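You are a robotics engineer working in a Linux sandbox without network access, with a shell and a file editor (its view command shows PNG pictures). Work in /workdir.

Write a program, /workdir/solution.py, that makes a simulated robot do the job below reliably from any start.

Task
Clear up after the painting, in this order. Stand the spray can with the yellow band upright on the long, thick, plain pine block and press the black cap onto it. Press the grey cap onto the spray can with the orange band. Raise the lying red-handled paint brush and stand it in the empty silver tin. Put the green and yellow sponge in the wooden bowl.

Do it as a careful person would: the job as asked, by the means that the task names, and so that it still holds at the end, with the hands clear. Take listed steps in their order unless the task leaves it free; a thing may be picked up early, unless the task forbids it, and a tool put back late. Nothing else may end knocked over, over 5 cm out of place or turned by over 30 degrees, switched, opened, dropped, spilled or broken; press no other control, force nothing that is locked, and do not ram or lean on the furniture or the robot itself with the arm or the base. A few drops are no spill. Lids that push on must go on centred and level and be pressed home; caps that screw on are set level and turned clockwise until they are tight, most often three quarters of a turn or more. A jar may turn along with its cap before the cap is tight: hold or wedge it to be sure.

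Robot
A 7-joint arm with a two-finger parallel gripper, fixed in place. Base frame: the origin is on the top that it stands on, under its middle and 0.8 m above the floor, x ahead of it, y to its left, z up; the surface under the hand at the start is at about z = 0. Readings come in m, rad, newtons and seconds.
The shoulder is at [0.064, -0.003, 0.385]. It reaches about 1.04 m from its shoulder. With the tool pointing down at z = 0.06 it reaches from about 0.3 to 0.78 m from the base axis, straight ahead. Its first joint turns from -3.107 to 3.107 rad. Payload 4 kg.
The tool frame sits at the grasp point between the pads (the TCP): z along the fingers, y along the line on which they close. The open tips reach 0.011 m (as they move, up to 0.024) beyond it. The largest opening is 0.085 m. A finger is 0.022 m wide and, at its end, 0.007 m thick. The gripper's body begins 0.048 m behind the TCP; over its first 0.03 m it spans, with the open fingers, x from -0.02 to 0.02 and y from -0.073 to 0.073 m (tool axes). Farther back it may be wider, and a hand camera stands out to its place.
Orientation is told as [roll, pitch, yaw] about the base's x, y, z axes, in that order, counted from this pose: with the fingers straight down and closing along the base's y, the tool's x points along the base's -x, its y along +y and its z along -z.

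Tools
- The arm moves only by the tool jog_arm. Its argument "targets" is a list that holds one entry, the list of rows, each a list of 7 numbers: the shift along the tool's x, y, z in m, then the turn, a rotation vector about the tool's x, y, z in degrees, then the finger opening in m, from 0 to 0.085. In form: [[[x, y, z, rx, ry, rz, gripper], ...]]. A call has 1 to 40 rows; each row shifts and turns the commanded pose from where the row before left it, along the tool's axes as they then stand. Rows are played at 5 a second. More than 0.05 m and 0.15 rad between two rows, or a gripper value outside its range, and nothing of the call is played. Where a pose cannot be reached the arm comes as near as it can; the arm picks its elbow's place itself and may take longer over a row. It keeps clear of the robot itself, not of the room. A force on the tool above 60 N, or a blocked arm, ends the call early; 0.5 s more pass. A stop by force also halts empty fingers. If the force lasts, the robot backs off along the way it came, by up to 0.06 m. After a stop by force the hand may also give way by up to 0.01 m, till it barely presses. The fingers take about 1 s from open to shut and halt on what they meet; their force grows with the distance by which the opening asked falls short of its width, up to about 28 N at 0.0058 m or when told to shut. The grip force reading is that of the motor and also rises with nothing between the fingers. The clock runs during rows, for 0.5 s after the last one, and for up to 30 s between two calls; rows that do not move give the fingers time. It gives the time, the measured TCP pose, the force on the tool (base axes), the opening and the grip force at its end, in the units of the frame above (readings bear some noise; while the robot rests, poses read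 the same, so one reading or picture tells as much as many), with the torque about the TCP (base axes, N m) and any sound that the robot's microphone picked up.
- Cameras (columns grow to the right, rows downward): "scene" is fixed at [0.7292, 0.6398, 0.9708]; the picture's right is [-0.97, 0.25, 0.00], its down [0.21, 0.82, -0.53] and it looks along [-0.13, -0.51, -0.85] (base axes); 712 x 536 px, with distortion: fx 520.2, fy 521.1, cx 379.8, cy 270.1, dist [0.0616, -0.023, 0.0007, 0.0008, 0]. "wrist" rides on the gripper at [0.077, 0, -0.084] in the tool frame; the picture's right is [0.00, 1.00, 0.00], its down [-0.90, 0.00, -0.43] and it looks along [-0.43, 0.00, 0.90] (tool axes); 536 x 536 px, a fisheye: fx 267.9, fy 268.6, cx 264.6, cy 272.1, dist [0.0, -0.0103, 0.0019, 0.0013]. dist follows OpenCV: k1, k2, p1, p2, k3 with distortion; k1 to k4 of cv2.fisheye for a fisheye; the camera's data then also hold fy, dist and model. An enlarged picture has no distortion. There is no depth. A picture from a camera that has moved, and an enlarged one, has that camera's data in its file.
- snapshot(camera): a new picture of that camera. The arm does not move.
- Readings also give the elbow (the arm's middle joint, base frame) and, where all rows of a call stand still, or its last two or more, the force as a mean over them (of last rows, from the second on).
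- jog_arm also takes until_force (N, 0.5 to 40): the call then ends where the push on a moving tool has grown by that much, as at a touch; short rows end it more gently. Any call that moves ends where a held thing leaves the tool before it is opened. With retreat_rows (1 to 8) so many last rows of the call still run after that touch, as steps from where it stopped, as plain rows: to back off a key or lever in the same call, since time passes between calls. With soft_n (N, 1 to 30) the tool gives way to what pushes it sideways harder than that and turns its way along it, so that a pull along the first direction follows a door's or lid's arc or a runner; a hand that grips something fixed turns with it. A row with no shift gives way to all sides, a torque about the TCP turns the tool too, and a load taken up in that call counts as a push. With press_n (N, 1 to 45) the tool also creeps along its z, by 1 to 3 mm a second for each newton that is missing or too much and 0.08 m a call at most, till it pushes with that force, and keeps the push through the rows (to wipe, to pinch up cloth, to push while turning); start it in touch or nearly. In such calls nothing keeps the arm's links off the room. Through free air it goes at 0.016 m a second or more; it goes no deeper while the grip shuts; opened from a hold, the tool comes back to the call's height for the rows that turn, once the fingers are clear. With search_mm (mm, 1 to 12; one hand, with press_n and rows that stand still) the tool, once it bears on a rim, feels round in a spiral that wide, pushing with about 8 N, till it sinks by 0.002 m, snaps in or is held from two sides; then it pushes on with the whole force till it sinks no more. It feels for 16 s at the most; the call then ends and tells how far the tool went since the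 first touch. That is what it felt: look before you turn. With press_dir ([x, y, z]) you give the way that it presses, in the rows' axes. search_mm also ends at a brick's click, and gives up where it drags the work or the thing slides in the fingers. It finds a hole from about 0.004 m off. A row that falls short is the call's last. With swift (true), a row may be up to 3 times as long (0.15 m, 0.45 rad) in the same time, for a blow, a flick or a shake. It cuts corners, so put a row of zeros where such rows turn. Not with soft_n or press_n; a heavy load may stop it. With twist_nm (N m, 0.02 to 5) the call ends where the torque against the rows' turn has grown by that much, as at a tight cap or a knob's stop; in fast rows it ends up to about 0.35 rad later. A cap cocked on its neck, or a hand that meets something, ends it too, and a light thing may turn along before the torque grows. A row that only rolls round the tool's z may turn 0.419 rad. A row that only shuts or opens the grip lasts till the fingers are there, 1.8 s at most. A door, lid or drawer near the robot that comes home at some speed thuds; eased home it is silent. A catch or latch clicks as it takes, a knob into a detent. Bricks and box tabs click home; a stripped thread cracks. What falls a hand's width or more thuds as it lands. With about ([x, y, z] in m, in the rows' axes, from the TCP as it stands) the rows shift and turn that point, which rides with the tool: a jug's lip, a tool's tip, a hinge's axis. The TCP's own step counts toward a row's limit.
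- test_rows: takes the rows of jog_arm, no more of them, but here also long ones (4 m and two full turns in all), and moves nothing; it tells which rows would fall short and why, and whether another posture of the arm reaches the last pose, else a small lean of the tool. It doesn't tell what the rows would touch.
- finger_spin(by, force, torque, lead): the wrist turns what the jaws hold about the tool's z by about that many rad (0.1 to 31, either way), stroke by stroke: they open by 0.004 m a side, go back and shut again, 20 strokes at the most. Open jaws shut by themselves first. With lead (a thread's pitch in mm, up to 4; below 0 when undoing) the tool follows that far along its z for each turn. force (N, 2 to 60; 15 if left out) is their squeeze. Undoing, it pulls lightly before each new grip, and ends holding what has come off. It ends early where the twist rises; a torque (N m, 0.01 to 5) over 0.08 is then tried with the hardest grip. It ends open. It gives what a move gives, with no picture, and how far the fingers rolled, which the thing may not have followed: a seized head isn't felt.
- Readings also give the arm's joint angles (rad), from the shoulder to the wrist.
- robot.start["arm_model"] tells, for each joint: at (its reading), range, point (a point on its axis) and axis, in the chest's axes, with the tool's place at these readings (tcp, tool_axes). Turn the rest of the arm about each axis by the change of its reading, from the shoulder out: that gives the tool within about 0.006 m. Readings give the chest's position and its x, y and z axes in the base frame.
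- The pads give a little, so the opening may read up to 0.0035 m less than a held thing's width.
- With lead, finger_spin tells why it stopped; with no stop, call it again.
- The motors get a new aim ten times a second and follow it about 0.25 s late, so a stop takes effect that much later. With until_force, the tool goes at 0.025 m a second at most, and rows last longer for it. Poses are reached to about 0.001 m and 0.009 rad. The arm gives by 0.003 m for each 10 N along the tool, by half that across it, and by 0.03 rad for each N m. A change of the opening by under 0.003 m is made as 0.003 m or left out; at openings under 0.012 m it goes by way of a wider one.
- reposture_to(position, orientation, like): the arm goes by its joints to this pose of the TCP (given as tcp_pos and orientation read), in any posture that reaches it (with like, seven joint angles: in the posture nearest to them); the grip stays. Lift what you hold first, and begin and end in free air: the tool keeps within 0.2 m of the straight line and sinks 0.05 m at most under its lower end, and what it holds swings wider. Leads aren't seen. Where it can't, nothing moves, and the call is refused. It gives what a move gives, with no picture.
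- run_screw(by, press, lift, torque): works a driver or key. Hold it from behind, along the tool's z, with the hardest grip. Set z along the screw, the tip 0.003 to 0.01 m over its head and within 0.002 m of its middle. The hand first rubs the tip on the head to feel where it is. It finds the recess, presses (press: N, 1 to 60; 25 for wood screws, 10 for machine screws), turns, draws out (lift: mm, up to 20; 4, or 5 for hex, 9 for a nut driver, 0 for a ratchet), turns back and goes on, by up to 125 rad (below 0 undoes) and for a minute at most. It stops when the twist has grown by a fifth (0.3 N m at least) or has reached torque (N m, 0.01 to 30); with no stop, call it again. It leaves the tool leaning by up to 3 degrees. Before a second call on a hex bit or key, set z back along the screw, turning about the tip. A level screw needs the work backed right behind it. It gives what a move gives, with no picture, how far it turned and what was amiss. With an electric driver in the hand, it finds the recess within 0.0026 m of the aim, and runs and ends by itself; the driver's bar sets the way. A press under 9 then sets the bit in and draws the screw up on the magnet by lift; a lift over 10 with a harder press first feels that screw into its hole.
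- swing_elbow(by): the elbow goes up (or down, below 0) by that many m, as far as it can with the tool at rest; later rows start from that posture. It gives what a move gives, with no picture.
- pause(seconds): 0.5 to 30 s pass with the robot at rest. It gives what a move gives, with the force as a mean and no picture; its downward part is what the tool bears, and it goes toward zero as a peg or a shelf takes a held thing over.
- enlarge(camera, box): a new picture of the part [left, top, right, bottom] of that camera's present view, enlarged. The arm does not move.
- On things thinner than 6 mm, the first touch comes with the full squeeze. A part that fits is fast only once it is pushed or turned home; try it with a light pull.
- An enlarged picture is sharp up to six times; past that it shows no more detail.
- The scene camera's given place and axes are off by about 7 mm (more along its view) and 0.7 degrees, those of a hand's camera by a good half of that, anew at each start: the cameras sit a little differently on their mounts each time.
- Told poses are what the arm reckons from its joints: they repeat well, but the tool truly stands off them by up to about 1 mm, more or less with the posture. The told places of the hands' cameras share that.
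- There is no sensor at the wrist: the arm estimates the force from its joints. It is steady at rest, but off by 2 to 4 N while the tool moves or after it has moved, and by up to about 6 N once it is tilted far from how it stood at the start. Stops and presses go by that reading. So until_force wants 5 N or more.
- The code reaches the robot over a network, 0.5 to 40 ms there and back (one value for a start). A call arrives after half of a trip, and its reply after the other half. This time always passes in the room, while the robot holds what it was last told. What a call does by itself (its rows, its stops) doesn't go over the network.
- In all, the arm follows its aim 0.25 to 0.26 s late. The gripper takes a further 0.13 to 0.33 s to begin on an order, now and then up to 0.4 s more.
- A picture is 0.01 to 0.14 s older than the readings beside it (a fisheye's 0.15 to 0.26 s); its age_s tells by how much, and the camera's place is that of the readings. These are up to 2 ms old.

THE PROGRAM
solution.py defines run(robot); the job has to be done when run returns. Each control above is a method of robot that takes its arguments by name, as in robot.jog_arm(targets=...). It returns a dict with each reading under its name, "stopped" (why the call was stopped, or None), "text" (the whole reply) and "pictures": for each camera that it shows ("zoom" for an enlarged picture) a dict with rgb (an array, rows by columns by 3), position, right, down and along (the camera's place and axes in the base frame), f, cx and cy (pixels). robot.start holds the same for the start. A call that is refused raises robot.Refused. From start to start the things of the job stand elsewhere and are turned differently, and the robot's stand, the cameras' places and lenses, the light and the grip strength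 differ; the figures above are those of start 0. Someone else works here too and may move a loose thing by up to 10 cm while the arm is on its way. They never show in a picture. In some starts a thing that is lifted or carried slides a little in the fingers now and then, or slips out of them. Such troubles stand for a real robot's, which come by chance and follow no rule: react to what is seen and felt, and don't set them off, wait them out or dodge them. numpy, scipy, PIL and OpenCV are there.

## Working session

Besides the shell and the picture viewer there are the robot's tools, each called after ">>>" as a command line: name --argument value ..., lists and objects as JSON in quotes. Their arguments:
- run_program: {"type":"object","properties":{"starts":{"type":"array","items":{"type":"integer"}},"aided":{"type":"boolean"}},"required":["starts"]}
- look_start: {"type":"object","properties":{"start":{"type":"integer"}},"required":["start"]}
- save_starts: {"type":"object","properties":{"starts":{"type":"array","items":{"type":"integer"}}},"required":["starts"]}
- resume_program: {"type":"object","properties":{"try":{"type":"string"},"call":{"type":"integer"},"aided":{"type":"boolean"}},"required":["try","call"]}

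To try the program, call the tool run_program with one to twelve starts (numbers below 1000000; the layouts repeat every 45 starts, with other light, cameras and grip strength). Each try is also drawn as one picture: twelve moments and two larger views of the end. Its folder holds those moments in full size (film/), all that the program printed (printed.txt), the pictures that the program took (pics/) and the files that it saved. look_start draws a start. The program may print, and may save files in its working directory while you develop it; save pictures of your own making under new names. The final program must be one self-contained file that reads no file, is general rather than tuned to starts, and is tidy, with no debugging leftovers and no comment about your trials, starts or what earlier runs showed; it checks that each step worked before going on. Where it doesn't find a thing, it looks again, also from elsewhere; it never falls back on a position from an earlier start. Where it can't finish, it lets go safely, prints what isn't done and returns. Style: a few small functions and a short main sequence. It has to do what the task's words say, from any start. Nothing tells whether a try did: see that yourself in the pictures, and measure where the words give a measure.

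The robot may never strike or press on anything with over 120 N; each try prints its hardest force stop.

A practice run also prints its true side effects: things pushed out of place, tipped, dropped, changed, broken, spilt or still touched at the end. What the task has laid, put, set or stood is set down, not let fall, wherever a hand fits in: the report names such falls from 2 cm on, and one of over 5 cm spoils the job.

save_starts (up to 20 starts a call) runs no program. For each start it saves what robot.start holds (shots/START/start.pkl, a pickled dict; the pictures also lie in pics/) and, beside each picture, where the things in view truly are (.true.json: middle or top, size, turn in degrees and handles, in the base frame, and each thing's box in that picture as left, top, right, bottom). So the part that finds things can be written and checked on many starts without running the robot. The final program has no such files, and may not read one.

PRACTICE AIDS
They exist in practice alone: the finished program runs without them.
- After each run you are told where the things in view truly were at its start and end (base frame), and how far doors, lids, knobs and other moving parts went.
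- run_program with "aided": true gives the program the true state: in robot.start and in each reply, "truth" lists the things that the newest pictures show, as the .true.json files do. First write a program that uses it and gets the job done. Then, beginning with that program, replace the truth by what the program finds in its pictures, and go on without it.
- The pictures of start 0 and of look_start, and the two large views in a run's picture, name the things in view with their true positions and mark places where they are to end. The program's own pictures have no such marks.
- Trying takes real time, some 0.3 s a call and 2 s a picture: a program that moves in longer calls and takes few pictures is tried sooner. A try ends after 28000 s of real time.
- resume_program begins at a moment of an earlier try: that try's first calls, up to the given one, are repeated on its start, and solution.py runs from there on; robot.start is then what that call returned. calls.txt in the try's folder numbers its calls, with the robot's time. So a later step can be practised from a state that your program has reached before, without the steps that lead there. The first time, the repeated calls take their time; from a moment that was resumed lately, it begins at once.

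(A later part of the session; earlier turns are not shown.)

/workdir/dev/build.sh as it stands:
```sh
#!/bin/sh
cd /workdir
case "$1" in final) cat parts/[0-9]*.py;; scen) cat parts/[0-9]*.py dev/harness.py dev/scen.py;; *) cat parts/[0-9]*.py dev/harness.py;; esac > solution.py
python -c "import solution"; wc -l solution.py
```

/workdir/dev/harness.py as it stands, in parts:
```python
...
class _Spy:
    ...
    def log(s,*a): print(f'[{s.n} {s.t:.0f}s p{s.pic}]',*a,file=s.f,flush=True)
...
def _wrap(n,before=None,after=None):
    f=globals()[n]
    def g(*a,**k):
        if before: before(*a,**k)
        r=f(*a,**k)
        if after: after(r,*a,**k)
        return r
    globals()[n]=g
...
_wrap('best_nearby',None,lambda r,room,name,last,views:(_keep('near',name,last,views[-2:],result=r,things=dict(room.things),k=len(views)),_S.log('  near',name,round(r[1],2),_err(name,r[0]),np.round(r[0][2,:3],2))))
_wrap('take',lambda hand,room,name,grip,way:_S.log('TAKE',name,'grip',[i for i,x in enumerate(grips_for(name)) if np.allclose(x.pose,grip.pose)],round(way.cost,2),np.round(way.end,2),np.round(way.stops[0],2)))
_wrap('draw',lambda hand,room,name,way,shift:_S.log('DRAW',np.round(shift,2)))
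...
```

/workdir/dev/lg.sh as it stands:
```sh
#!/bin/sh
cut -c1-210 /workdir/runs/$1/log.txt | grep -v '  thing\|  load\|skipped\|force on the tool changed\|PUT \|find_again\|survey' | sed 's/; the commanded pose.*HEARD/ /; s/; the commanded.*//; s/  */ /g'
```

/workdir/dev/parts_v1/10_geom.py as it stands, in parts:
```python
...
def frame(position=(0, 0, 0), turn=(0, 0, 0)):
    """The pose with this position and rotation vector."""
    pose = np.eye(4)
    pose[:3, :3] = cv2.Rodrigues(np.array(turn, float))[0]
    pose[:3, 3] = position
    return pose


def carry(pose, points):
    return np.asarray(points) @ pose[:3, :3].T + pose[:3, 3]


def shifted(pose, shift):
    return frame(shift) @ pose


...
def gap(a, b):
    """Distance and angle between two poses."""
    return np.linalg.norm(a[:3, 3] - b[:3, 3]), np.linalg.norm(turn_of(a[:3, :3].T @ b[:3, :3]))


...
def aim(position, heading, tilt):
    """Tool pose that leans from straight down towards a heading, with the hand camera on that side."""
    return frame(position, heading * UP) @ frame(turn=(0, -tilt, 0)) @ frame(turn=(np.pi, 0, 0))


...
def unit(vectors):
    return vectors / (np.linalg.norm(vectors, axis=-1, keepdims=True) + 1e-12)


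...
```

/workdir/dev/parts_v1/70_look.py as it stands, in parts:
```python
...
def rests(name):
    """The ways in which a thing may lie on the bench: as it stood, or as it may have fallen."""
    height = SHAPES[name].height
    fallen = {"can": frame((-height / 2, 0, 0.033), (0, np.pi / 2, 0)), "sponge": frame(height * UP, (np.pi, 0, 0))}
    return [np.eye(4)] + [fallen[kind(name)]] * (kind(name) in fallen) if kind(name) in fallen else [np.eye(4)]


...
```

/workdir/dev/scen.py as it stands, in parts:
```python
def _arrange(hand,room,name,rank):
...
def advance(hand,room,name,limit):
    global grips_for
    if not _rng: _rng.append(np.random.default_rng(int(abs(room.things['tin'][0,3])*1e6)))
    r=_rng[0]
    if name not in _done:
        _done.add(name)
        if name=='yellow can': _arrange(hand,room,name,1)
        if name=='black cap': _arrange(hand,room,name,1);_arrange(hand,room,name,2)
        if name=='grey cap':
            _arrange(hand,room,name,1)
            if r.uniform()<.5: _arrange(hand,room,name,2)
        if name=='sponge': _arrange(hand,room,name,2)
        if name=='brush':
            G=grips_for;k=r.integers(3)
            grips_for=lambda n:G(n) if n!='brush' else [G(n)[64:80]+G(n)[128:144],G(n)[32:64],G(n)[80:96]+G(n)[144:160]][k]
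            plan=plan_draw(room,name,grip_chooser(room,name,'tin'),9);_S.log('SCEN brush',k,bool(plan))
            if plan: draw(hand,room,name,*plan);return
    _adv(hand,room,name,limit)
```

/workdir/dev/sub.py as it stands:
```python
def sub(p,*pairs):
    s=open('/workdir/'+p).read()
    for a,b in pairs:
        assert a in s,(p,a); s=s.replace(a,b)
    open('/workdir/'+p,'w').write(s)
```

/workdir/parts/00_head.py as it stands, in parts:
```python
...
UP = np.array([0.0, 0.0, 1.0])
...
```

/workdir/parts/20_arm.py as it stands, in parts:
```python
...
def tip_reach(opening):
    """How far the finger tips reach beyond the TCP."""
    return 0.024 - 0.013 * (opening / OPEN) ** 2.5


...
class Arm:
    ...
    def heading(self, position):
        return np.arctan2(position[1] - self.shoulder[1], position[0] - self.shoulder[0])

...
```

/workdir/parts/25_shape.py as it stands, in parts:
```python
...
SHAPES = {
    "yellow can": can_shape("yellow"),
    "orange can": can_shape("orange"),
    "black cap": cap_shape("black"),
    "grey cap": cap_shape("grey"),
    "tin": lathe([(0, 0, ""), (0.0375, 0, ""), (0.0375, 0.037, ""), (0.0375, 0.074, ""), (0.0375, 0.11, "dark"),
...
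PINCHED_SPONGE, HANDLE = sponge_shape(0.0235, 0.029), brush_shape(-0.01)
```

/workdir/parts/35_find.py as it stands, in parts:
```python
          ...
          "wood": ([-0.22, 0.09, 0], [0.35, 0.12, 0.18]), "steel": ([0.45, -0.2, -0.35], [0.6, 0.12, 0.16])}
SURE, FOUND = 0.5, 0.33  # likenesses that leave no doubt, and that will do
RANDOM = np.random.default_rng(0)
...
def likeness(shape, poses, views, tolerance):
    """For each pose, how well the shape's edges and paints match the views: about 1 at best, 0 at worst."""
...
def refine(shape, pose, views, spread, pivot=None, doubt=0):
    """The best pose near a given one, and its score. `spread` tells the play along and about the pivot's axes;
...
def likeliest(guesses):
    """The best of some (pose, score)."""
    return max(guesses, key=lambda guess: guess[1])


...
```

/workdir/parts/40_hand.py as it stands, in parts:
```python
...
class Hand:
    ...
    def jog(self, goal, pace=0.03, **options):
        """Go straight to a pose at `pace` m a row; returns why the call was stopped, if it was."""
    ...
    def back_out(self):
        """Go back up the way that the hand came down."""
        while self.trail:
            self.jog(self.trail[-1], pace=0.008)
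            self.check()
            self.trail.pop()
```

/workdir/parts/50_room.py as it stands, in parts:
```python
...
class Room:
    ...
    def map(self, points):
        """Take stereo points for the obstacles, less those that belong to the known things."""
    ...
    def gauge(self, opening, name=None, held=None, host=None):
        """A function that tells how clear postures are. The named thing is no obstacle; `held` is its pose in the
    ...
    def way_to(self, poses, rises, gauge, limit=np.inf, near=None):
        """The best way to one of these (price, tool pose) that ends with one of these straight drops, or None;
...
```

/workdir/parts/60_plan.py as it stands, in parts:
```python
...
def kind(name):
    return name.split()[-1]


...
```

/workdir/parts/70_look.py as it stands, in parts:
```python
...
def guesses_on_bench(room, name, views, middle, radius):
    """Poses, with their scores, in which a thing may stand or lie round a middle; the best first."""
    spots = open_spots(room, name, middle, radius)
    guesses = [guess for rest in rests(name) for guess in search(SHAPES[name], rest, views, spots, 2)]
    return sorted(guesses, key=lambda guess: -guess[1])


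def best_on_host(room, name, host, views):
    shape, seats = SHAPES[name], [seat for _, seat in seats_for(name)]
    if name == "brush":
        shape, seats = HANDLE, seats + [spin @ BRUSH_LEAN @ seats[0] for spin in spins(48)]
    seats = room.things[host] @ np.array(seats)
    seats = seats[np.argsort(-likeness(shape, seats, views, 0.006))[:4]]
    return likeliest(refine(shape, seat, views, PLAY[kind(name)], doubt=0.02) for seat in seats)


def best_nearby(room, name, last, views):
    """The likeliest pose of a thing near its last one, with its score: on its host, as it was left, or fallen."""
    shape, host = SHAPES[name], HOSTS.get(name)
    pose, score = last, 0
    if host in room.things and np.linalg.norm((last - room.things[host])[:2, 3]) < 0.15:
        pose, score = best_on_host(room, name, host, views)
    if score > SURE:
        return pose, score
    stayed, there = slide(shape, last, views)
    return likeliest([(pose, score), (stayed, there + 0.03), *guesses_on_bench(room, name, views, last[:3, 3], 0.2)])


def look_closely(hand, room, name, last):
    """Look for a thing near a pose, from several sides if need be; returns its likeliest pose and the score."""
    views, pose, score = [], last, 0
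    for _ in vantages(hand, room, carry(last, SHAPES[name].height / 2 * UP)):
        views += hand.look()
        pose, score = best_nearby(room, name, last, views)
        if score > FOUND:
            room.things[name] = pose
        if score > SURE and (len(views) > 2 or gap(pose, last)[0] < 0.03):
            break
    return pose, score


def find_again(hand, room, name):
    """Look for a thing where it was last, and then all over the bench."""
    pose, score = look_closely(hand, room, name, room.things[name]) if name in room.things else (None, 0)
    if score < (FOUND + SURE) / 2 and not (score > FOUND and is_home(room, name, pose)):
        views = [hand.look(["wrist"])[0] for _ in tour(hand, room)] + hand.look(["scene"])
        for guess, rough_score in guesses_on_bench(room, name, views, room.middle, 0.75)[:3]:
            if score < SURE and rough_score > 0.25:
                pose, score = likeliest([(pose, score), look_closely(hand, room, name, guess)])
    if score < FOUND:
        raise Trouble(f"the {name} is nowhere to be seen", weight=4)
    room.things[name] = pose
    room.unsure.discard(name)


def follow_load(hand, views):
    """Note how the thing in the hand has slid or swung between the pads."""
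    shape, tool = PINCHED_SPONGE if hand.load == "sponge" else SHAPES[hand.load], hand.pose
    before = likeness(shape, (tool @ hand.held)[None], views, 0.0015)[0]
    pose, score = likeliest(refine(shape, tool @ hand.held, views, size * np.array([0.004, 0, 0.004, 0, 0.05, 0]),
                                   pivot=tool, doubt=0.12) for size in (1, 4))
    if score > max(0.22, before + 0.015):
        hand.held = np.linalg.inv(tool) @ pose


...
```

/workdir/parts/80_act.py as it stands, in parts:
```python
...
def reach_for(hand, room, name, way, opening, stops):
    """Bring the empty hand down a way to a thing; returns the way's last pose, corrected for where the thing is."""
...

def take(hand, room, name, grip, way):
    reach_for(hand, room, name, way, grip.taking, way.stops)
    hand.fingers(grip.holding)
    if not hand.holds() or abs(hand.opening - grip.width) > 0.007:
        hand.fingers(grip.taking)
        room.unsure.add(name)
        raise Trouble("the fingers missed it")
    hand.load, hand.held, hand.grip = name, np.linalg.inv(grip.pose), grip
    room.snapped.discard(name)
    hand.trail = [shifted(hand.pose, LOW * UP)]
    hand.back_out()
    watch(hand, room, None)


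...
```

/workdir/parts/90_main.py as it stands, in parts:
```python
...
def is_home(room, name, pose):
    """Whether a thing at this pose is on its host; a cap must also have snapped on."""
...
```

```bash
cd /workdir/dev && grep -h '  load' ../runs/02[01]*/log.txt | sed 's/.*load //; s/ [0-9.]*\/.*slid//' | tr -d '[]' | awk '{a=$(NF-2); if(a>0.04||a<-0.04) {NF-=2;print}}' | sort | uniq -c | tr '\n' ';'; echo; for d in 0.12 0.06 0.03; do cat > v.py <<E
def follow_load(hand, views):
    shape, tool = PINCHED_SPONGE if hand.load == "sponge" else SHAPES[hand.load], hand.pose
    last = tool @ hand.held
    def refined(turn, size):
        start = tool @ frame(turn=(0, turn, 0)) @ hand.held
        pose = refine(shape, start, views, size * np.array([0.004, 0, 0.004, 0, 0.05, 0]), pivot=tool, doubt=0.03)[0]
        change = np.linalg.norm((pose - last)[:3] * [0.05, 0.05, 0.05, 1]) if 0 else np.dot(gap(tool@np.linalg.inv(pose), tool@np.linalg.inv(last)) if 0 else gap(pose@np.linalg.inv(hand.held), tool), (1/0.03, 1/0.5))
        return pose, likeness(shape, pose[None], views, 0.0015)[0] - $d * min(change, 1)
    before = likeness(shape, last[None], views, 0.0015)[0]
    pose, score = likeliest([refined(0, 4)] + [refined(turn, 1) for turn in (0, 0.15, -0.15, 0.3, -0.3, 0.45, -0.45)])
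    if score > max(0.22, before + 0.015):
        hand.held = np.linalg.inv(tool) @ pose
E
echo doubt $d; python ld1.py 14 v.py; done
```

```text
      4 brush -2. 1. 0.06;      1 brush 2. 0. 0.06;      8 sponge -1. 9. -0.05;      3 sponge -2. 14. -0.12;      1 sponge -2. 15. -0.15;      1 sponge -3. 16. -0.17;      2 yellow can -24. 13. 0.08;      2 yellow can -24. 14. 0.09;
doubt 0.12
yellow can  17 | med 0.0mm 0.00 bad 0.00 | med 0.5mm 0.00 bad 0.00 | med 0.6mm 0.00 bad 0.00 | med 0.5mm 0.00 bad 0.00 0.9s
black cap   15 | med 0.0mm 0.00 bad 0.07 | med 0.6mm 0.03 bad 0.20 | med 1.6mm 0.08 bad 0.33 | med 2.5mm 0.12 bad 0.73 0.6s
grey cap    15 | med 0.0mm 0.00 bad 0.00 | med 1.0mm 0.04 bad 0.00 | med 1.8mm 0.11 bad 0.53 | med 1.9mm 0.10 bad 0.47 0.6s
brush       19 | med 0.0mm 0.00 bad 0.00 | med 1.8mm 0.01 bad 0.11 | med 1.5mm 0.01 bad 0.05 | med 2.5mm 0.01 bad 0.05 0.5s
sponge      15 | med 0.0mm 0.00 bad 0.07 | med 4.4mm 0.10 bad 0.60 | med 3.0mm 0.05 bad 0.40 | med 4.9mm 0.13 bad 0.67 0.4s
doubt 0.06
yellow can  17 | med 0.0mm 0.00 bad 0.00 | med 0.5mm 0.00 bad 0.00 | med 0.6mm 0.00 bad 0.00 | med 0.5mm 0.00 bad 0.00 0.9s
black cap   15 | med 0.0mm 0.00 bad 0.20 | med 1.2mm 0.05 bad 0.27 | med 1.5mm 0.08 bad 0.20 | med 1.4mm 0.09 bad 0.47 0.6s
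grey cap    15 | med 0.0mm 0.00 bad 0.00 | med 1.0mm 0.05 bad 0.13 | med 1.6mm 0.07 bad 0.47 | med 1.5mm 0.10 bad 0.47 0.6s
brush       19 | med 0.0mm 0.00 bad 0.11 | med 1.4mm 0.01 bad 0.11 | med 1.7mm 0.01 bad 0.05 | med 2.3mm 0.01 bad 0.11 0.5s
sponge      15 | med 0.0mm 0.00 bad 0.20 | med 5.8mm 0.10 bad 0.60 | med 3.5mm 0.07 bad 0.53 | med 4.6mm 0.09 bad 0.53 0.4s
doubt 0.03
yellow can  17 | med 0.0mm 0.00 bad 0.00 | med 0.5mm 0.01 bad 0.00 | med 0.6mm 0.00 bad 0.00 | med 0.5mm 0.00 bad 0.00 0.8s
black cap   15 | med 0.0mm 0.00 bad 0.20 | med 1.2mm 0.05 bad 0.27 | med 1.6mm 0.08 bad 0.27 | med 1.4mm 0.09 bad 0.40 0.6s
grey cap    15 | med 0.0mm 0.00 bad 0.13 | med 1.2mm 0.06 bad 0.27 | med 1.6mm 0.07 bad 0.47 | med 1.6mm 0.11 bad 0.53 0.6s
brush       19 | med 0.0mm 0.00 bad 0.05 | med 1.3mm 0.01 bad 0.11 | med 1.7mm 0.01 bad 0.05 | med 2.3mm 0.01 bad 0.05 0.5s
sponge      15 | med 2.2mm 0.04 bad 0.47 | med 6.5mm 0.11 bad 0.73 | med 4.2mm 0.12 bad 0.60 | med 4.9mm 0.11 bad 0.67 0.4s
```

```bash
cd /workdir/dev && python - <<'E'
from sub import sub
sub('parts/70_look.py',
("""    \"\"\"Note how the thing in the hand has slid or swung between the pads.\"\"\"
    shape, tool = PINCHED_SPONGE if hand.load == "sponge" else SHAPES[hand.load], hand.pose
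    before = likeness(shape, (tool @ hand.held)[None], views, 0.0015)[0]
    pose, score = likeliest(refine(shape, tool @ hand.held, views, size * np.array([0.004, 0, 0.004, 0, 0.05, 0]),
                                   pivot=tool, doubt=0.12) for size in (1, 4))
    if score > max(0.22, before + 0.015):
        hand.held = np.linalg.inv(tool) @ pose
""","""    \"\"\"Note how the thing in the hand has slid or swung between the pads; only a long one shows a swing well.\"\"\"
    shape, tool = PINCHED_SPONGE if hand.load == "sponge" else SHAPES[hand.load], hand.pose
    is_long = kind(hand.load) in ("can", "brush")

    def rated(pose):
        change = np.dot(gap(pose @ np.linalg.inv(hand.held), tool), (33, 2 if is_long else 4))
        return pose, likeness(shape, pose[None], views, 0.0015)[0] - 0.12 * min(change, 1)

    def refined(swing, play):
        start = tool @ frame(turn=(0, swing, 0)) @ hand.held
        return refine(shape, start, views, [play, 0, play, 0, 12 * play, 0], tool, 0.03 if is_long else 0.1)[0]

    swings = np.arange(-0.45, 0.5, 0.15) if is_long else [0]
    pose, score = likeliest(map(rated, [refined(0, 0.016)] + [refined(swing, 0.004) for swing in swings]))
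    if score > max(0.22, rated(tool @ hand.held)[1] + 0.015):
        hand.held = np.linalg.inv(tool) @ pose
"""),
("""    return likeliest([(pose, score), (stayed, there + 0.03), *guesses_on_bench(room, name, views, last[:3, 3], 0.2)])
""","""    guesses = [(pose, score), (stayed, there + 0.03), *guesses_on_bench(room, name, views, last[:3, 3], 0.2)]
    if likeliest(guesses)[1] < SURE:
        guesses += [propped_up(shape, guess, views) for guess, _ in guesses[2:4]]
    return likeliest(guesses)
"""),
("""def best_on_host(""","""def propped_up(shape, pose, views):
    \"\"\"The best pose near one on the bench for a thing that has fallen onto another, with a score that doubts it.\"\"\"
    pose, score = likeliest(refine(shape, shifted(pose, unit(views[0].eye - pose[:3, 3]) * nearer), views,
                                   [0.01, 0.01, 0.01, 0.12, 0.12, 0.1]) for nearer in (0.015, 0.045))
    return pose, score - 0.08 if carry(pose, shape.skin)[:, 2].min() > -0.004 else 0


def best_on_host("""),
("""        if score > SURE and (len(views) > 2 or gap(pose, last)[0] < 0.03):
            break
""","""        is_expected = len(views) > 2 or gap(pose, last)[0] < 0.03
        if (score > SURE and is_expected) or (score > LIKELY and is_home(room, name, pose)):
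            break
"""),
("score < (FOUND + SURE) / 2 and","score < LIKELY and"),
("""    room.things[name] = pose
    room.unsure.discard(name)
""","""    room.things[name] = pose
    if name == "black cap" and abs(pose[2, 2]) > 0.99 and pose[2, 3] < 0.1:
        feel_cap(hand, room, name)
    room.unsure.discard(name)
"""))
sub('parts/35_find.py',("SURE, FOUND = 0.5, 0.33  # likenesses that leave no doubt, and that will do","SURE, LIKELY, FOUND = 0.5, 0.42, 0.33  # likenesses that leave no doubt, little doubt, and that will just do"))
sub('parts/80_act.py',("""def take(""","""def feel_cap(hand, room, name):
    \"\"\"Feel with the shut fingers which way up a standing cap is, as a dark one looks much the same either way.\"\"\"
    middle = carry(room.things[name], SHAPES[name].height / 2 * UP)
    dips = [(tilt, aim(middle + 0.008 * UP, room.arm.heading(middle) + turn, tilt) @ frame((0, 0, -tip_reach(0))))
            for tilt in (0, 0.2, 0.4, 0.6) for turn in np.arange(8) * np.pi / 4]
    if way := room.way_to(dips, [0.035], room.gauge(0, name)):
        inside = reach_for(hand, room, name, way, 0, way.stops[:-1])
        hand.jog(inside, pace=0.002, until_force=6)
        if (gap(hand.pose, inside)[0] > 0.009) != (room.things[name][2, 2] > 0):
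            room.things[name] = room.things[name] @ rests(name)[2]
        hand.back_out()


def take("""))
sub('dev/harness.py',("_wrap('take'","_wrap('feel_cap',None,lambda r,hand,room,name:_S.log('FELT',np.round(room.things[name][2,:3],2)))\n_wrap('take'"))
sub('dev/scen.py',("        if name=='yellow can': _arrange(hand,room,name,1)\n","        if name=='yellow can' and r.uniform()<.5: _arrange(hand,room,name,1)\n"),
("        if name=='grey cap':\n","        if name=='grey cap' and 0:\n"),("k=r.integers(3)","k=[0,2][r.integers(2)]"),("        if name=='sponge': _arrange(hand,room,name,2)\n",""))
E
python ld1.py 14; cd ..; dev/build.sh scen
```

```text
yellow can  17 | med 0.0mm 0.00 bad 0.00 | med 0.4mm 0.00 bad 0.00 | med 0.4mm 0.01 bad 0.00 | med 0.6mm 0.01 bad 0.06 0.5s
black cap   15 | med 0.0mm 0.00 bad 0.00 | med 0.6mm 0.03 bad 0.07 | med 2.1mm 0.12 bad 0.60 | med 3.4mm 0.23 bad 1.00 0.1s
grey cap    15 | med 0.0mm 0.00 bad 0.00 | med 0.9mm 0.02 bad 0.00 | med 2.3mm 0.13 bad 0.67 | med 3.7mm 0.20 bad 1.00 0.1s
brush       19 | med 0.0mm 0.00 bad 0.00 | med 1.9mm 0.01 bad 0.16 | med 1.4mm 0.01 bad 0.05 | med 2.2mm 0.01 bad 0.05 0.3s
sponge      15 | med 0.0mm 0.00 bad 0.00 | med 4.3mm 0.01 bad 0.33 | med 3.4mm 0.15 bad 0.73 | med 5.5mm 0.16 bad 0.73 0.1s
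1633 solution.py
```

>>> run_program --starts '[97,99]' --aided true

```text
start 97: the program ran to its end; ended at 1450 s after 992 calls; force stops 0; side effects: brush pot was pushed out of place; picture: runs/023_start97/film.png
truly, at the start (base frame, m): black spray paint can middle [0.48, 0.448, 0.089], turned -70.0 degrees; pine offcut middle [0.2, 0.179, 0.019], turned -156.0 degrees; gray primer spray can middle [0.55, 0.142, 0.089], turned -170.0 degrees; paint brush middle [0.63, 0.323, 0.008], turned -52.0 degrees; brush tin middle [1.01, -0.014, 0.055], turned -31.0 degrees; sponge middle [0.742, 0.438, 0.016]; wooden candy bowl middle [0.491, -0.218, 0.031], turned 26.0 degrees; lid middle [0.332, 0.092, 0.026], turned -135.0 degrees; lid middle [0.403, 0.007, 0.026], turned -135.0 degrees; marked pine slat middle [0.693, 0.085, 0.01], turned -135.0 degrees; large forstner bit middle [0.778, 0.0, 0.058], turned -135.0 degrees; medium forstner bit middle [0.75, -0.028, 0.058], turned -135.0 degrees
truly, at the end (base frame, m): black spray paint can middle [0.202, 0.181, 0.127], turned 29.0 degrees; pine offcut middle [0.2, 0.179, 0.019], turned -156.0 degrees; gray primer spray can middle [0.552, 0.141, 0.089], turned -170.0 degrees; paint brush middle [1.018, -0.098, 0.008], turned -123.0 degrees; brush tin middle [0.995, -0.021, 0.055], turned -85.0 degrees; sponge middle [0.492, -0.218, 0.037]; wooden candy bowl middle [0.491, -0.218, 0.031], turned 26.0 degrees; thin twist bit middle [0.693, -0.085, 0.058], turned -135.0 degrees; thick twist bit middle [0.721, -0.056, 0.058], turned -135.0 degrees; bit stand middle [0.707, -0.071, 0.023], turned -135.0 degrees; medium forstner bit middle [0.75, -0.028, 0.058], turned -135.0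 degrees; rear clamp handle middle [0.493, -0.265, 0.24], turned to -0.0 degrees (shut -288.0, open 3600.0); lid middle [0.552, 0.141, 0.173], turned -120.0 degrees; large forstner bit middle [0.778, 0.0, 0.058], turned -135.0 degrees; marked pine slat middle [0.693, 0.085, 0.01], turned -135.0 degrees; wooden handscrew clamp middle [0.332, -0.284, 0.236], turned -135.0 degrees
truly, parts that move: paint cupboard door turns from 0 (shut) to 110 (open) degrees: 0 at the start, 0 to 0 on the way, 0 at the end; front clamp handle turns from -288 (shut) to 3600 (open) degrees: -0 at the start, -0 to -0 on the way, -0 at the end; handscrew jaw slides from -4 (shut) to 50 (open) mm: -0 at the start, -0 to -0 on the way, -0 at the end; rear clamp handle turns from -288 (shut) to 3600 (open) degrees: -0 at the start, -0 to -0 on the way, -0 at the end; shop light switch turns from -25 (shut) to 25 (open) degrees: 25 at the start, 25 to 25 on the way, 25 at the end; sanding drawer slides from 0 (shut) to 360 (open) mm: 0 at the start, 0 to 0 on the way, 0 at the end
brush: stopped in row 2: the held thing left the tool; the commanded pose is now the measured one
brush: no way to take it
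brush: no way to take it
brush: no way to take it
brush: no way to take it
brush: no way to take it
not done: brush to tin

start 99: the program ran to its end; ended at 931 s after 756 calls; force stops 0; side effects: none; picture: runs/023_start99/film.png
truly, at the start (base frame, m): black spray paint can middle [0.655, 0.573, 0.089], turned 20.0 degrees; pine offcut middle [0.422, 0.374, 0.019], turned -60.0 degrees; gray primer spray can middle [0.518, 0.122, 0.089], turned -13.0 degrees; paint brush middle [0.707, 0.318, 0.008], turned 118.0 degrees; brush tin middle [0.854, 0.206, 0.055], turned -126.0 degrees; sponge middle [0.824, 0.438, 0.016]; wooden candy bowl middle [0.507, -0.206, 0.031], turned 72.0 degrees; rear clamp handle middle [0.528, -0.229, 0.24], turned to -0.0 degrees (shut -288.0, open 3600.0); wooden handscrew clamp middle [0.368, -0.248, 0.236], turned -135.0 degrees; wood shavings middle [0.303, -0.22, 0.265], turned -129.0 degrees; wood shavings middle [0.287, -0.205, 0.264], turned -131.0 degrees; handscrew jaw middle [0.306, -0.181, 0.236], slid to -0.0 (shut -0.004, open 0.05); wood shavings middle [0.276, -0.229, 0.265], turned -116.0 degrees; wood shavings middle [0.275, -0.262, 0.265], turned -114.0 degrees; front clamp handle middle [0.24, -0.096, 0.24], turned to -0.0 degrees (shut -288.0, open 3600.0); wood shavings middle [0.257, -0.248, 0.264], turned -131.0 degrees
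truly, at the end (base frame, m): black spray paint can middle [0.423, 0.372, 0.127], turned 59.0 degrees; pine offcut middle [0.422, 0.374, 0.019], turned -60.0 degrees; gray primer spray can middle [0.516, 0.124, 0.089], turned -13.0 degrees; paint brush middle [0.857, 0.211, 0.114], turned -11.0 degrees; brush tin middle [0.854, 0.206, 0.055], turned -126.0 degrees; sponge middle [0.5, -0.218, 0.037]; wooden candy bowl middle [0.5, -0.218, 0.031], turned 73.0 degrees; rear clamp handle middle [0.528, -0.229, 0.24], turned to -0.0 degrees (shut -288.0, open 3600.0); wooden handscrew clamp middle [0.368, -0.248, 0.236], turned -135.0 degrees; thin twist bit middle [0.728, -0.05, 0.058], turned -135.0 degrees; handscrew jaw middle [0.306, -0.181, 0.236], slid to -0.0 (shut -0.004, open 0.05); bit stand middle [0.742, -0.035, 0.023], turned -135.0 degrees; thick twist bit middle [0.757, -0.021, 0.058], turned -135.0 degrees; lid middle [0.516, 0.124, 0.173], turned -120.0 degrees; wood shavings middle [0.287, -0.205, 0.264], turned -131.0 degrees; drill press cord middle [0.517, -0.409, 0.261]
truly, parts that move: rear clamp handle turns from -288 (shut) to 3600 (open) degrees: -0 at the start, -0 to -0 on the way, -0 at the end; handscrew jaw slides from -4 (shut) to 50 (open) mm: -0 at the start, -0 to -0 on the way, -0 at the end; front clamp handle turns from -288 (shut) to 3600 (open) degrees: -0 at the start, -0 to -0 on the way, -0 at the end; paint cupboard door turns from 0 (shut) to 110 (open) degrees: 0 at the start, 0 to 0 on the way, 0 at the end; shop light switch turns from -25 (shut) to 25 (open) degrees: 25 at the start, 25 to 25 on the way, 25 at the end; marking drawer slides from 0 (shut) to 360 (open) mm: 0 at the start, 0 to 0 on the way, 0 at the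 end; sanding drawer slides from 0 (shut) to 360 (open) mm: 0 at the start, 0 to 0 on the way, 0 at the end
sponge: things have moved
sponge: things have moved
```

```bash
cd /workdir; ls runs | tail -8; dev/lg.sh 023_start97 | head -120
```

```text
021_start95
021_start96
021_start97
021_start98
022_start94
022_start98
023_start97
023_start99
[84 95s p25] TAKE yellow can grip [0] 0.11 [ 0.84 1.24 0. 2.15 -0.05 -1.44 -0.01] [0. 0. 0.18]
[113 155s p37] BRING yellow can block 1.05 [0.206 0.177 0.143]
[137 187s p45] let go [0.2049 0.1783 0.1432] [-4.3 -0.6 -3. ] 0.0651 [0.2015 0.181 0.0379]
[144 194s p47] near yellow can 0.51 err [ 1.4 1.1 -0.3] [0. 0. 1.]
[144 194s p47] found yellow can 0.51/0.54/0.38 shown 0.8/0.9 err [ 1.4 1.1 -0.3] [0. 0. 1.]
[144 194s p47] TAKE black cap grip [5] 1.43 [0.62 1.12 0. 1.76 0.34 0.95 0.14] [0. 0. 0.14]
[172 229s p57] BRING black cap None 1.53 [0.396 0.483 0.038]
[197 260s p65] let go [0.3966 0.4831 0.0367] [0.4 0. 3.1] 0.0651 [0.4217 0.4655 0.0319]
[201 266s p65] ARRANGED black cap 1
[204 267s p67] near black cap 0.6 err [1.2 1.2 0. ] [-1. 0. 0.]
[208 272s p69] near black cap 0.61 err [1.3 1.2 0. ] [-1. 0. 0.]
[208 272s p69] found black cap 0.58/0.56/0.54 shown 1.0/1.0 err [1.3 1.2 0. ] [-1. 0. 0.]
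[208 272s p69] TAKE black cap grip [9] 1.65 [ 0.62 1.34 0. 0.96 -0.74 1.22 -0.84] [0. 0. 0.14]
[236 309s p81] BRING black cap None 1.21 [0.357 0.399 0.029]
[257 335s p87] let go [0.3557 0.3977 0.0306] [-1.2 0.4 1.1] 0.0651 [0.3604 0.3996 0.0516]
[261 341s p87] ARRANGED black cap 2
[264 342s p89] near black cap 0.62 err [ 0.2 -0.1 0. ] [0. 0. 1.]
[268 347s p91] near black cap 0.57 err [0.2 0.1 0. ] [0. 0. 1.]
[287 375s p97] FELT [ 0. 0. -1.]
[287 375s p97] found black cap 0.43/0.39/0.41 shown 0.8/0.9 err [-0.6 -1.1 0. ] [ 0. 0. -1.]
[287 375s p97] TAKE black cap grip [9] 1.56 [ 1.24 1.21 0. 2.25 -0.58 -1.09 -0.23] [0. 0. 0.14]
[312 404s p107] BRING black cap None 3.69 [0.363 0.398 0.037]
[332 432s p113] let go [0.3622 0.3982 0.036 ] [-2.5 -1.3 2.8] 0.0661 [0.3803 0.3846 0.0323]
[339 439s p115] near black cap 0.55 err [-0.1 -0.8 0. ] [1. 0. 0.]
[339 439s p115] found black cap 0.52/0.49/0.49 shown 1.0/0.8 err [-0.1 -0.8 0. ] [1. 0. 0.]
[339 439s p115] TAKE black cap grip [7] 1.55 [ 1.17 1.18 0. 1.27 0.44 1.11 -2.05] [0. 0. 0.14]
[364 467s p125] BRING black cap yellow can 0.92 [0.202 0.187 0.214]
[390 502s p133] jog_arm STOP None HEARD snap [-1.7 4.2 24.4] [0.2029 0.1854 0.2131] 0.0661
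[391 502s p133] let go [0.2024 0.1849 0.2132] [0.1 0.9 4.7] 0.0661 [0.2034 0.1795 0.1847]
[398 510s p135] near black cap 0.63 err [ 2.1 -1.6 -1.4] [ 0. -0. 1.]
[398 510s p135] found black cap 0.64/0.60/0.58 shown 1.0/1.0 err [ 2.1 -1.6 -1.4] [ 0. -0. 1.]
[398 510s p135] TAKE grey cap grip [0] 0.14 [ 0.02 0.88 0. 2.2 0. 0.07 -0.02] [0. 0. 0.14]
[424 537s p145] BRING grey cap orange can 0.41 [0.552 0.142 0.179]
[447 564s p151] jog_arm STOP None HEARD snap [-2.2 -3.3 12.4] [0.553 0.1409 0.1784] 0.0661
[448 565s p151] let go [0.553 0.1409 0.1784] [-1.2 -2.5 8.7] 0.0661 [0.5521 0.1406 0.146 ]
[455 573s p153] near grey cap 0.7 err [ 0.5 -0.5 -2.6] [ 0.04 -0.01 1. ]
[455 573s p153] found grey cap 0.70/0.72/0.60 shown 1.0/1.0 err [ 0.5 -0.5 -2.6] [ 0.04 -0.01 1. ]
[455 573s p153] SCEN brush 2 True
[455 573s p153] DRAW [ 0. -0.05 0. ]
[475 606s p161] near brush 0.64 err [ 0.3 1.2 -0.5] [0. 0. 1.]
[475 606s p161] found brush 0.64/0.66/0.54 shown 1.0/1.0 err [ 0.3 1.2 -0.5] [0. 0. 1.]
[475 606s p161] TAKE brush grip [3] 1.71 [0.63 1.08 0. 1.48 0.63 0.33 0.99] [0. 0. 0.12]
[499 634s p171] BRING brush tin 1.18 [ 0.975 -0.014 0.149]
[529 667s p183] jog_arm STOP stopped in row 2: the held thing left the tool None [-2. 0.8 0.3] [ 0.9708 -0.0153 0.2371] 0.0
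[529 667s p183] >> brush: stopped in row 2: the held thing left the tool
[529 667s p183] RECOVER [ 0.971 -0.015 0.237]
[530 668s p183] LOST brush [ 0.971 -0.015 0.237]
[537 677s p185] near tin 0.58 err [-0.1 -0.3 0. ] [0. 0. 1.]
[537 677s p185] found tin 0.55/0.58/0.44 shown 1.0/1.0 err [-0.1 -0.3 0. ] [0. 0. 1.]
[540 679s p187] near brush 0.34 err [ 2.5 1.2 -0.5] [0. 0. 1.]
[547 692s p189] near brush 0.33 err [ 2.3 1. -0.5] [0. 0. 1.]
[584 750s p200] near brush 0.38 err [ 2.2 0.7 -0.5] [0. 0. 1.]
[591 762s p202] near brush 0.38 err [ 1.9 0.8 -0.5] [0. 0. 1.]
[600 781s p204] near brush 0.3 err [-276.9 -224.5 -0.5] [0. 0. 1.]
[609 798s p206] near brush 0.31 err [-268.7 -205.9 -0.5] [0. 0. 1.]
[609 798s p206] found brush 0.36/0.36/0.32 shown 1.0/1.0 err [ 1.9 0.8 -0.5] [0. 0. 1.]
[609 798s p206] >> brush: no way to take it
[609 798s p206] RECOVER [ 0.712 -0.08 0.194]
[618 816s p208] near brush 0.37 err [ 1.9 1.3 -0.5] [0. 0. 1.]
[624 826s p210] near brush 0.39 err [ 2. 0.9 -0.5] [0. 0. 1.]
[663 890s p221] near brush 0.38 err [ 1.7 1.3 -0.5] [0. 0. 1.]
[671 903s p223] near brush 0.38 err [ 1.7 1. -0.5] [0. 0. 1.]
[680 921s p225] near brush 0.31 err [-269.2 -206.1 -0.5] [0. 0. 1.]
[689 937s p227] near brush 0.31 err [-273.5 -223.7 -0.5] [0. 0. 1.]
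[689 937s p227] found brush 0.36/0.35/0.32 shown 1.0/1.0 err [ 2. 0.9 -0.5] [0. 0. 1.]
[689 937s p227] >> brush: no way to take it
[689 937s p227] RECOVER [ 0.713 -0.08 0.194]
[699 959s p229] near brush 0.37 err [ 2.3 1. -0.5] [0. 0. 1.]
[705 970s p231] near brush 0.39 err [ 2.2 0.8 -0.5] [0. 0. 1.]
[744 1034s p242] near brush 0.38 err [ 2.1 1.1 -0.5] [0. 0. 1.]
[751 1046s p244] near brush 0.38 err [ 2. 0.8 -0.5] [0. 0. 1.]
[760 1064s p246] near brush 0.31 err [-275.7 -225.2 -0.5] [0. 0. 1.]
[768 1078s p248] near brush 0.31 err [-268.8 -205.7 -0.5] [0. 0. 1.]
[768 1078s p248] found brush 0.35/0.34/0.33 shown 1.0/1.0 err [ 2.2 0.8 -0.5] [0. 0. 1.]
[768 1078s p248] >> brush: no way to take it
[768 1078s p248] RECOVER [ 0.713 -0.081 0.194]
[779 1102s p250] near brush 0.38 err [ 2. 1.3 -0.5] [0. 0. 1.]
[785 1112s p252] near brush 0.39 err [ 2. 1.1 -0.5] [0. 0. 1.]
[824 1175s p263] near brush 0.38 err [ 2.2 0.9 -0.5] [0. 0. 1.]
[831 1189s p265] near brush 0.38 err [ 2.1 1.2 -0.5] [0. 0. 1.]
[840 1207s p267] near brush 0.3 err [-271.9 -220.1 -0.5] [0. 0. 1.]
[848 1222s p269] near brush 0.31 err [-271.8 -218.8 -0.5] [0. 0. 1.]
[848 1222s p269] found brush 0.35/0.34/0.32 shown 1.0/1.0 err [ 2. 1.1 -0.5] [0. 0. 1.]
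[848 1222s p269] >> brush: no way to take it
[848 1222s p269] RECOVER [ 0.711 -0.079 0.194]
[861 1250s p271] near brush 0.38 err [ 1.9 0.8 -0.5] [0. 0. 1.]
[867 1260s p273] near brush 0.4 err [ 2.3 0.9 -0.5] [0. 0. 1.]
[905 1322s p284] near brush 0.39 err [ 2.4 1. -0.5] [0. 0. 1.]
[911 1332s p286] near brush 0.38 err [ 2.2 0.8 -0.5] [0. 0. 1.]
[920 1350s p288] near brush 0.31 err [-269.1 -206.4 -0.5] [0. 0. 1.]
[928 1365s p290] near brush 0.31 err [-268.8 -206.1 -0.5] [0. 0. 1.]
[928 1365s p290] found brush 0.36/0.36/0.32 shown 1.0/1.0 err [ 2.3 0.9 -0.5] [0. 0. 1.]
[928 1365s p290] >> brush: no way to take it
[928 1365s p290] RECOVER [ 0.71 -0.078 0.194]
[929 1371s p290] TAKE sponge grip [1] 0.48 [ 0.44 1.39 0. 0.71 -0.51 0.72 -2.07] [0. 0. 0.13]
[954 1401s p300] BRING sponge bowl 2.09 [ 0.502 -0.204 0.05 ]
[985 1440s p312] let go [ 0.501 -0.2048 0.0512] [-1.5 -1.3 5.2] 0.0458 [ 0.493 -0.2189 0.0126]
[992 1450s p314] near sponge 0.42 err [ 1.2 -1.2 -3. ] [-0. 0. 1.]
[992 1450s p314] found sponge 0.39/0.39/0.07 shown 1.0/0.0 err [ 1.2 -1.2 -3. ] [-0. 0. 1.]
[992 1450s p314] >> not done: brush to tin
[992 1450s p314] end cpu 250
```

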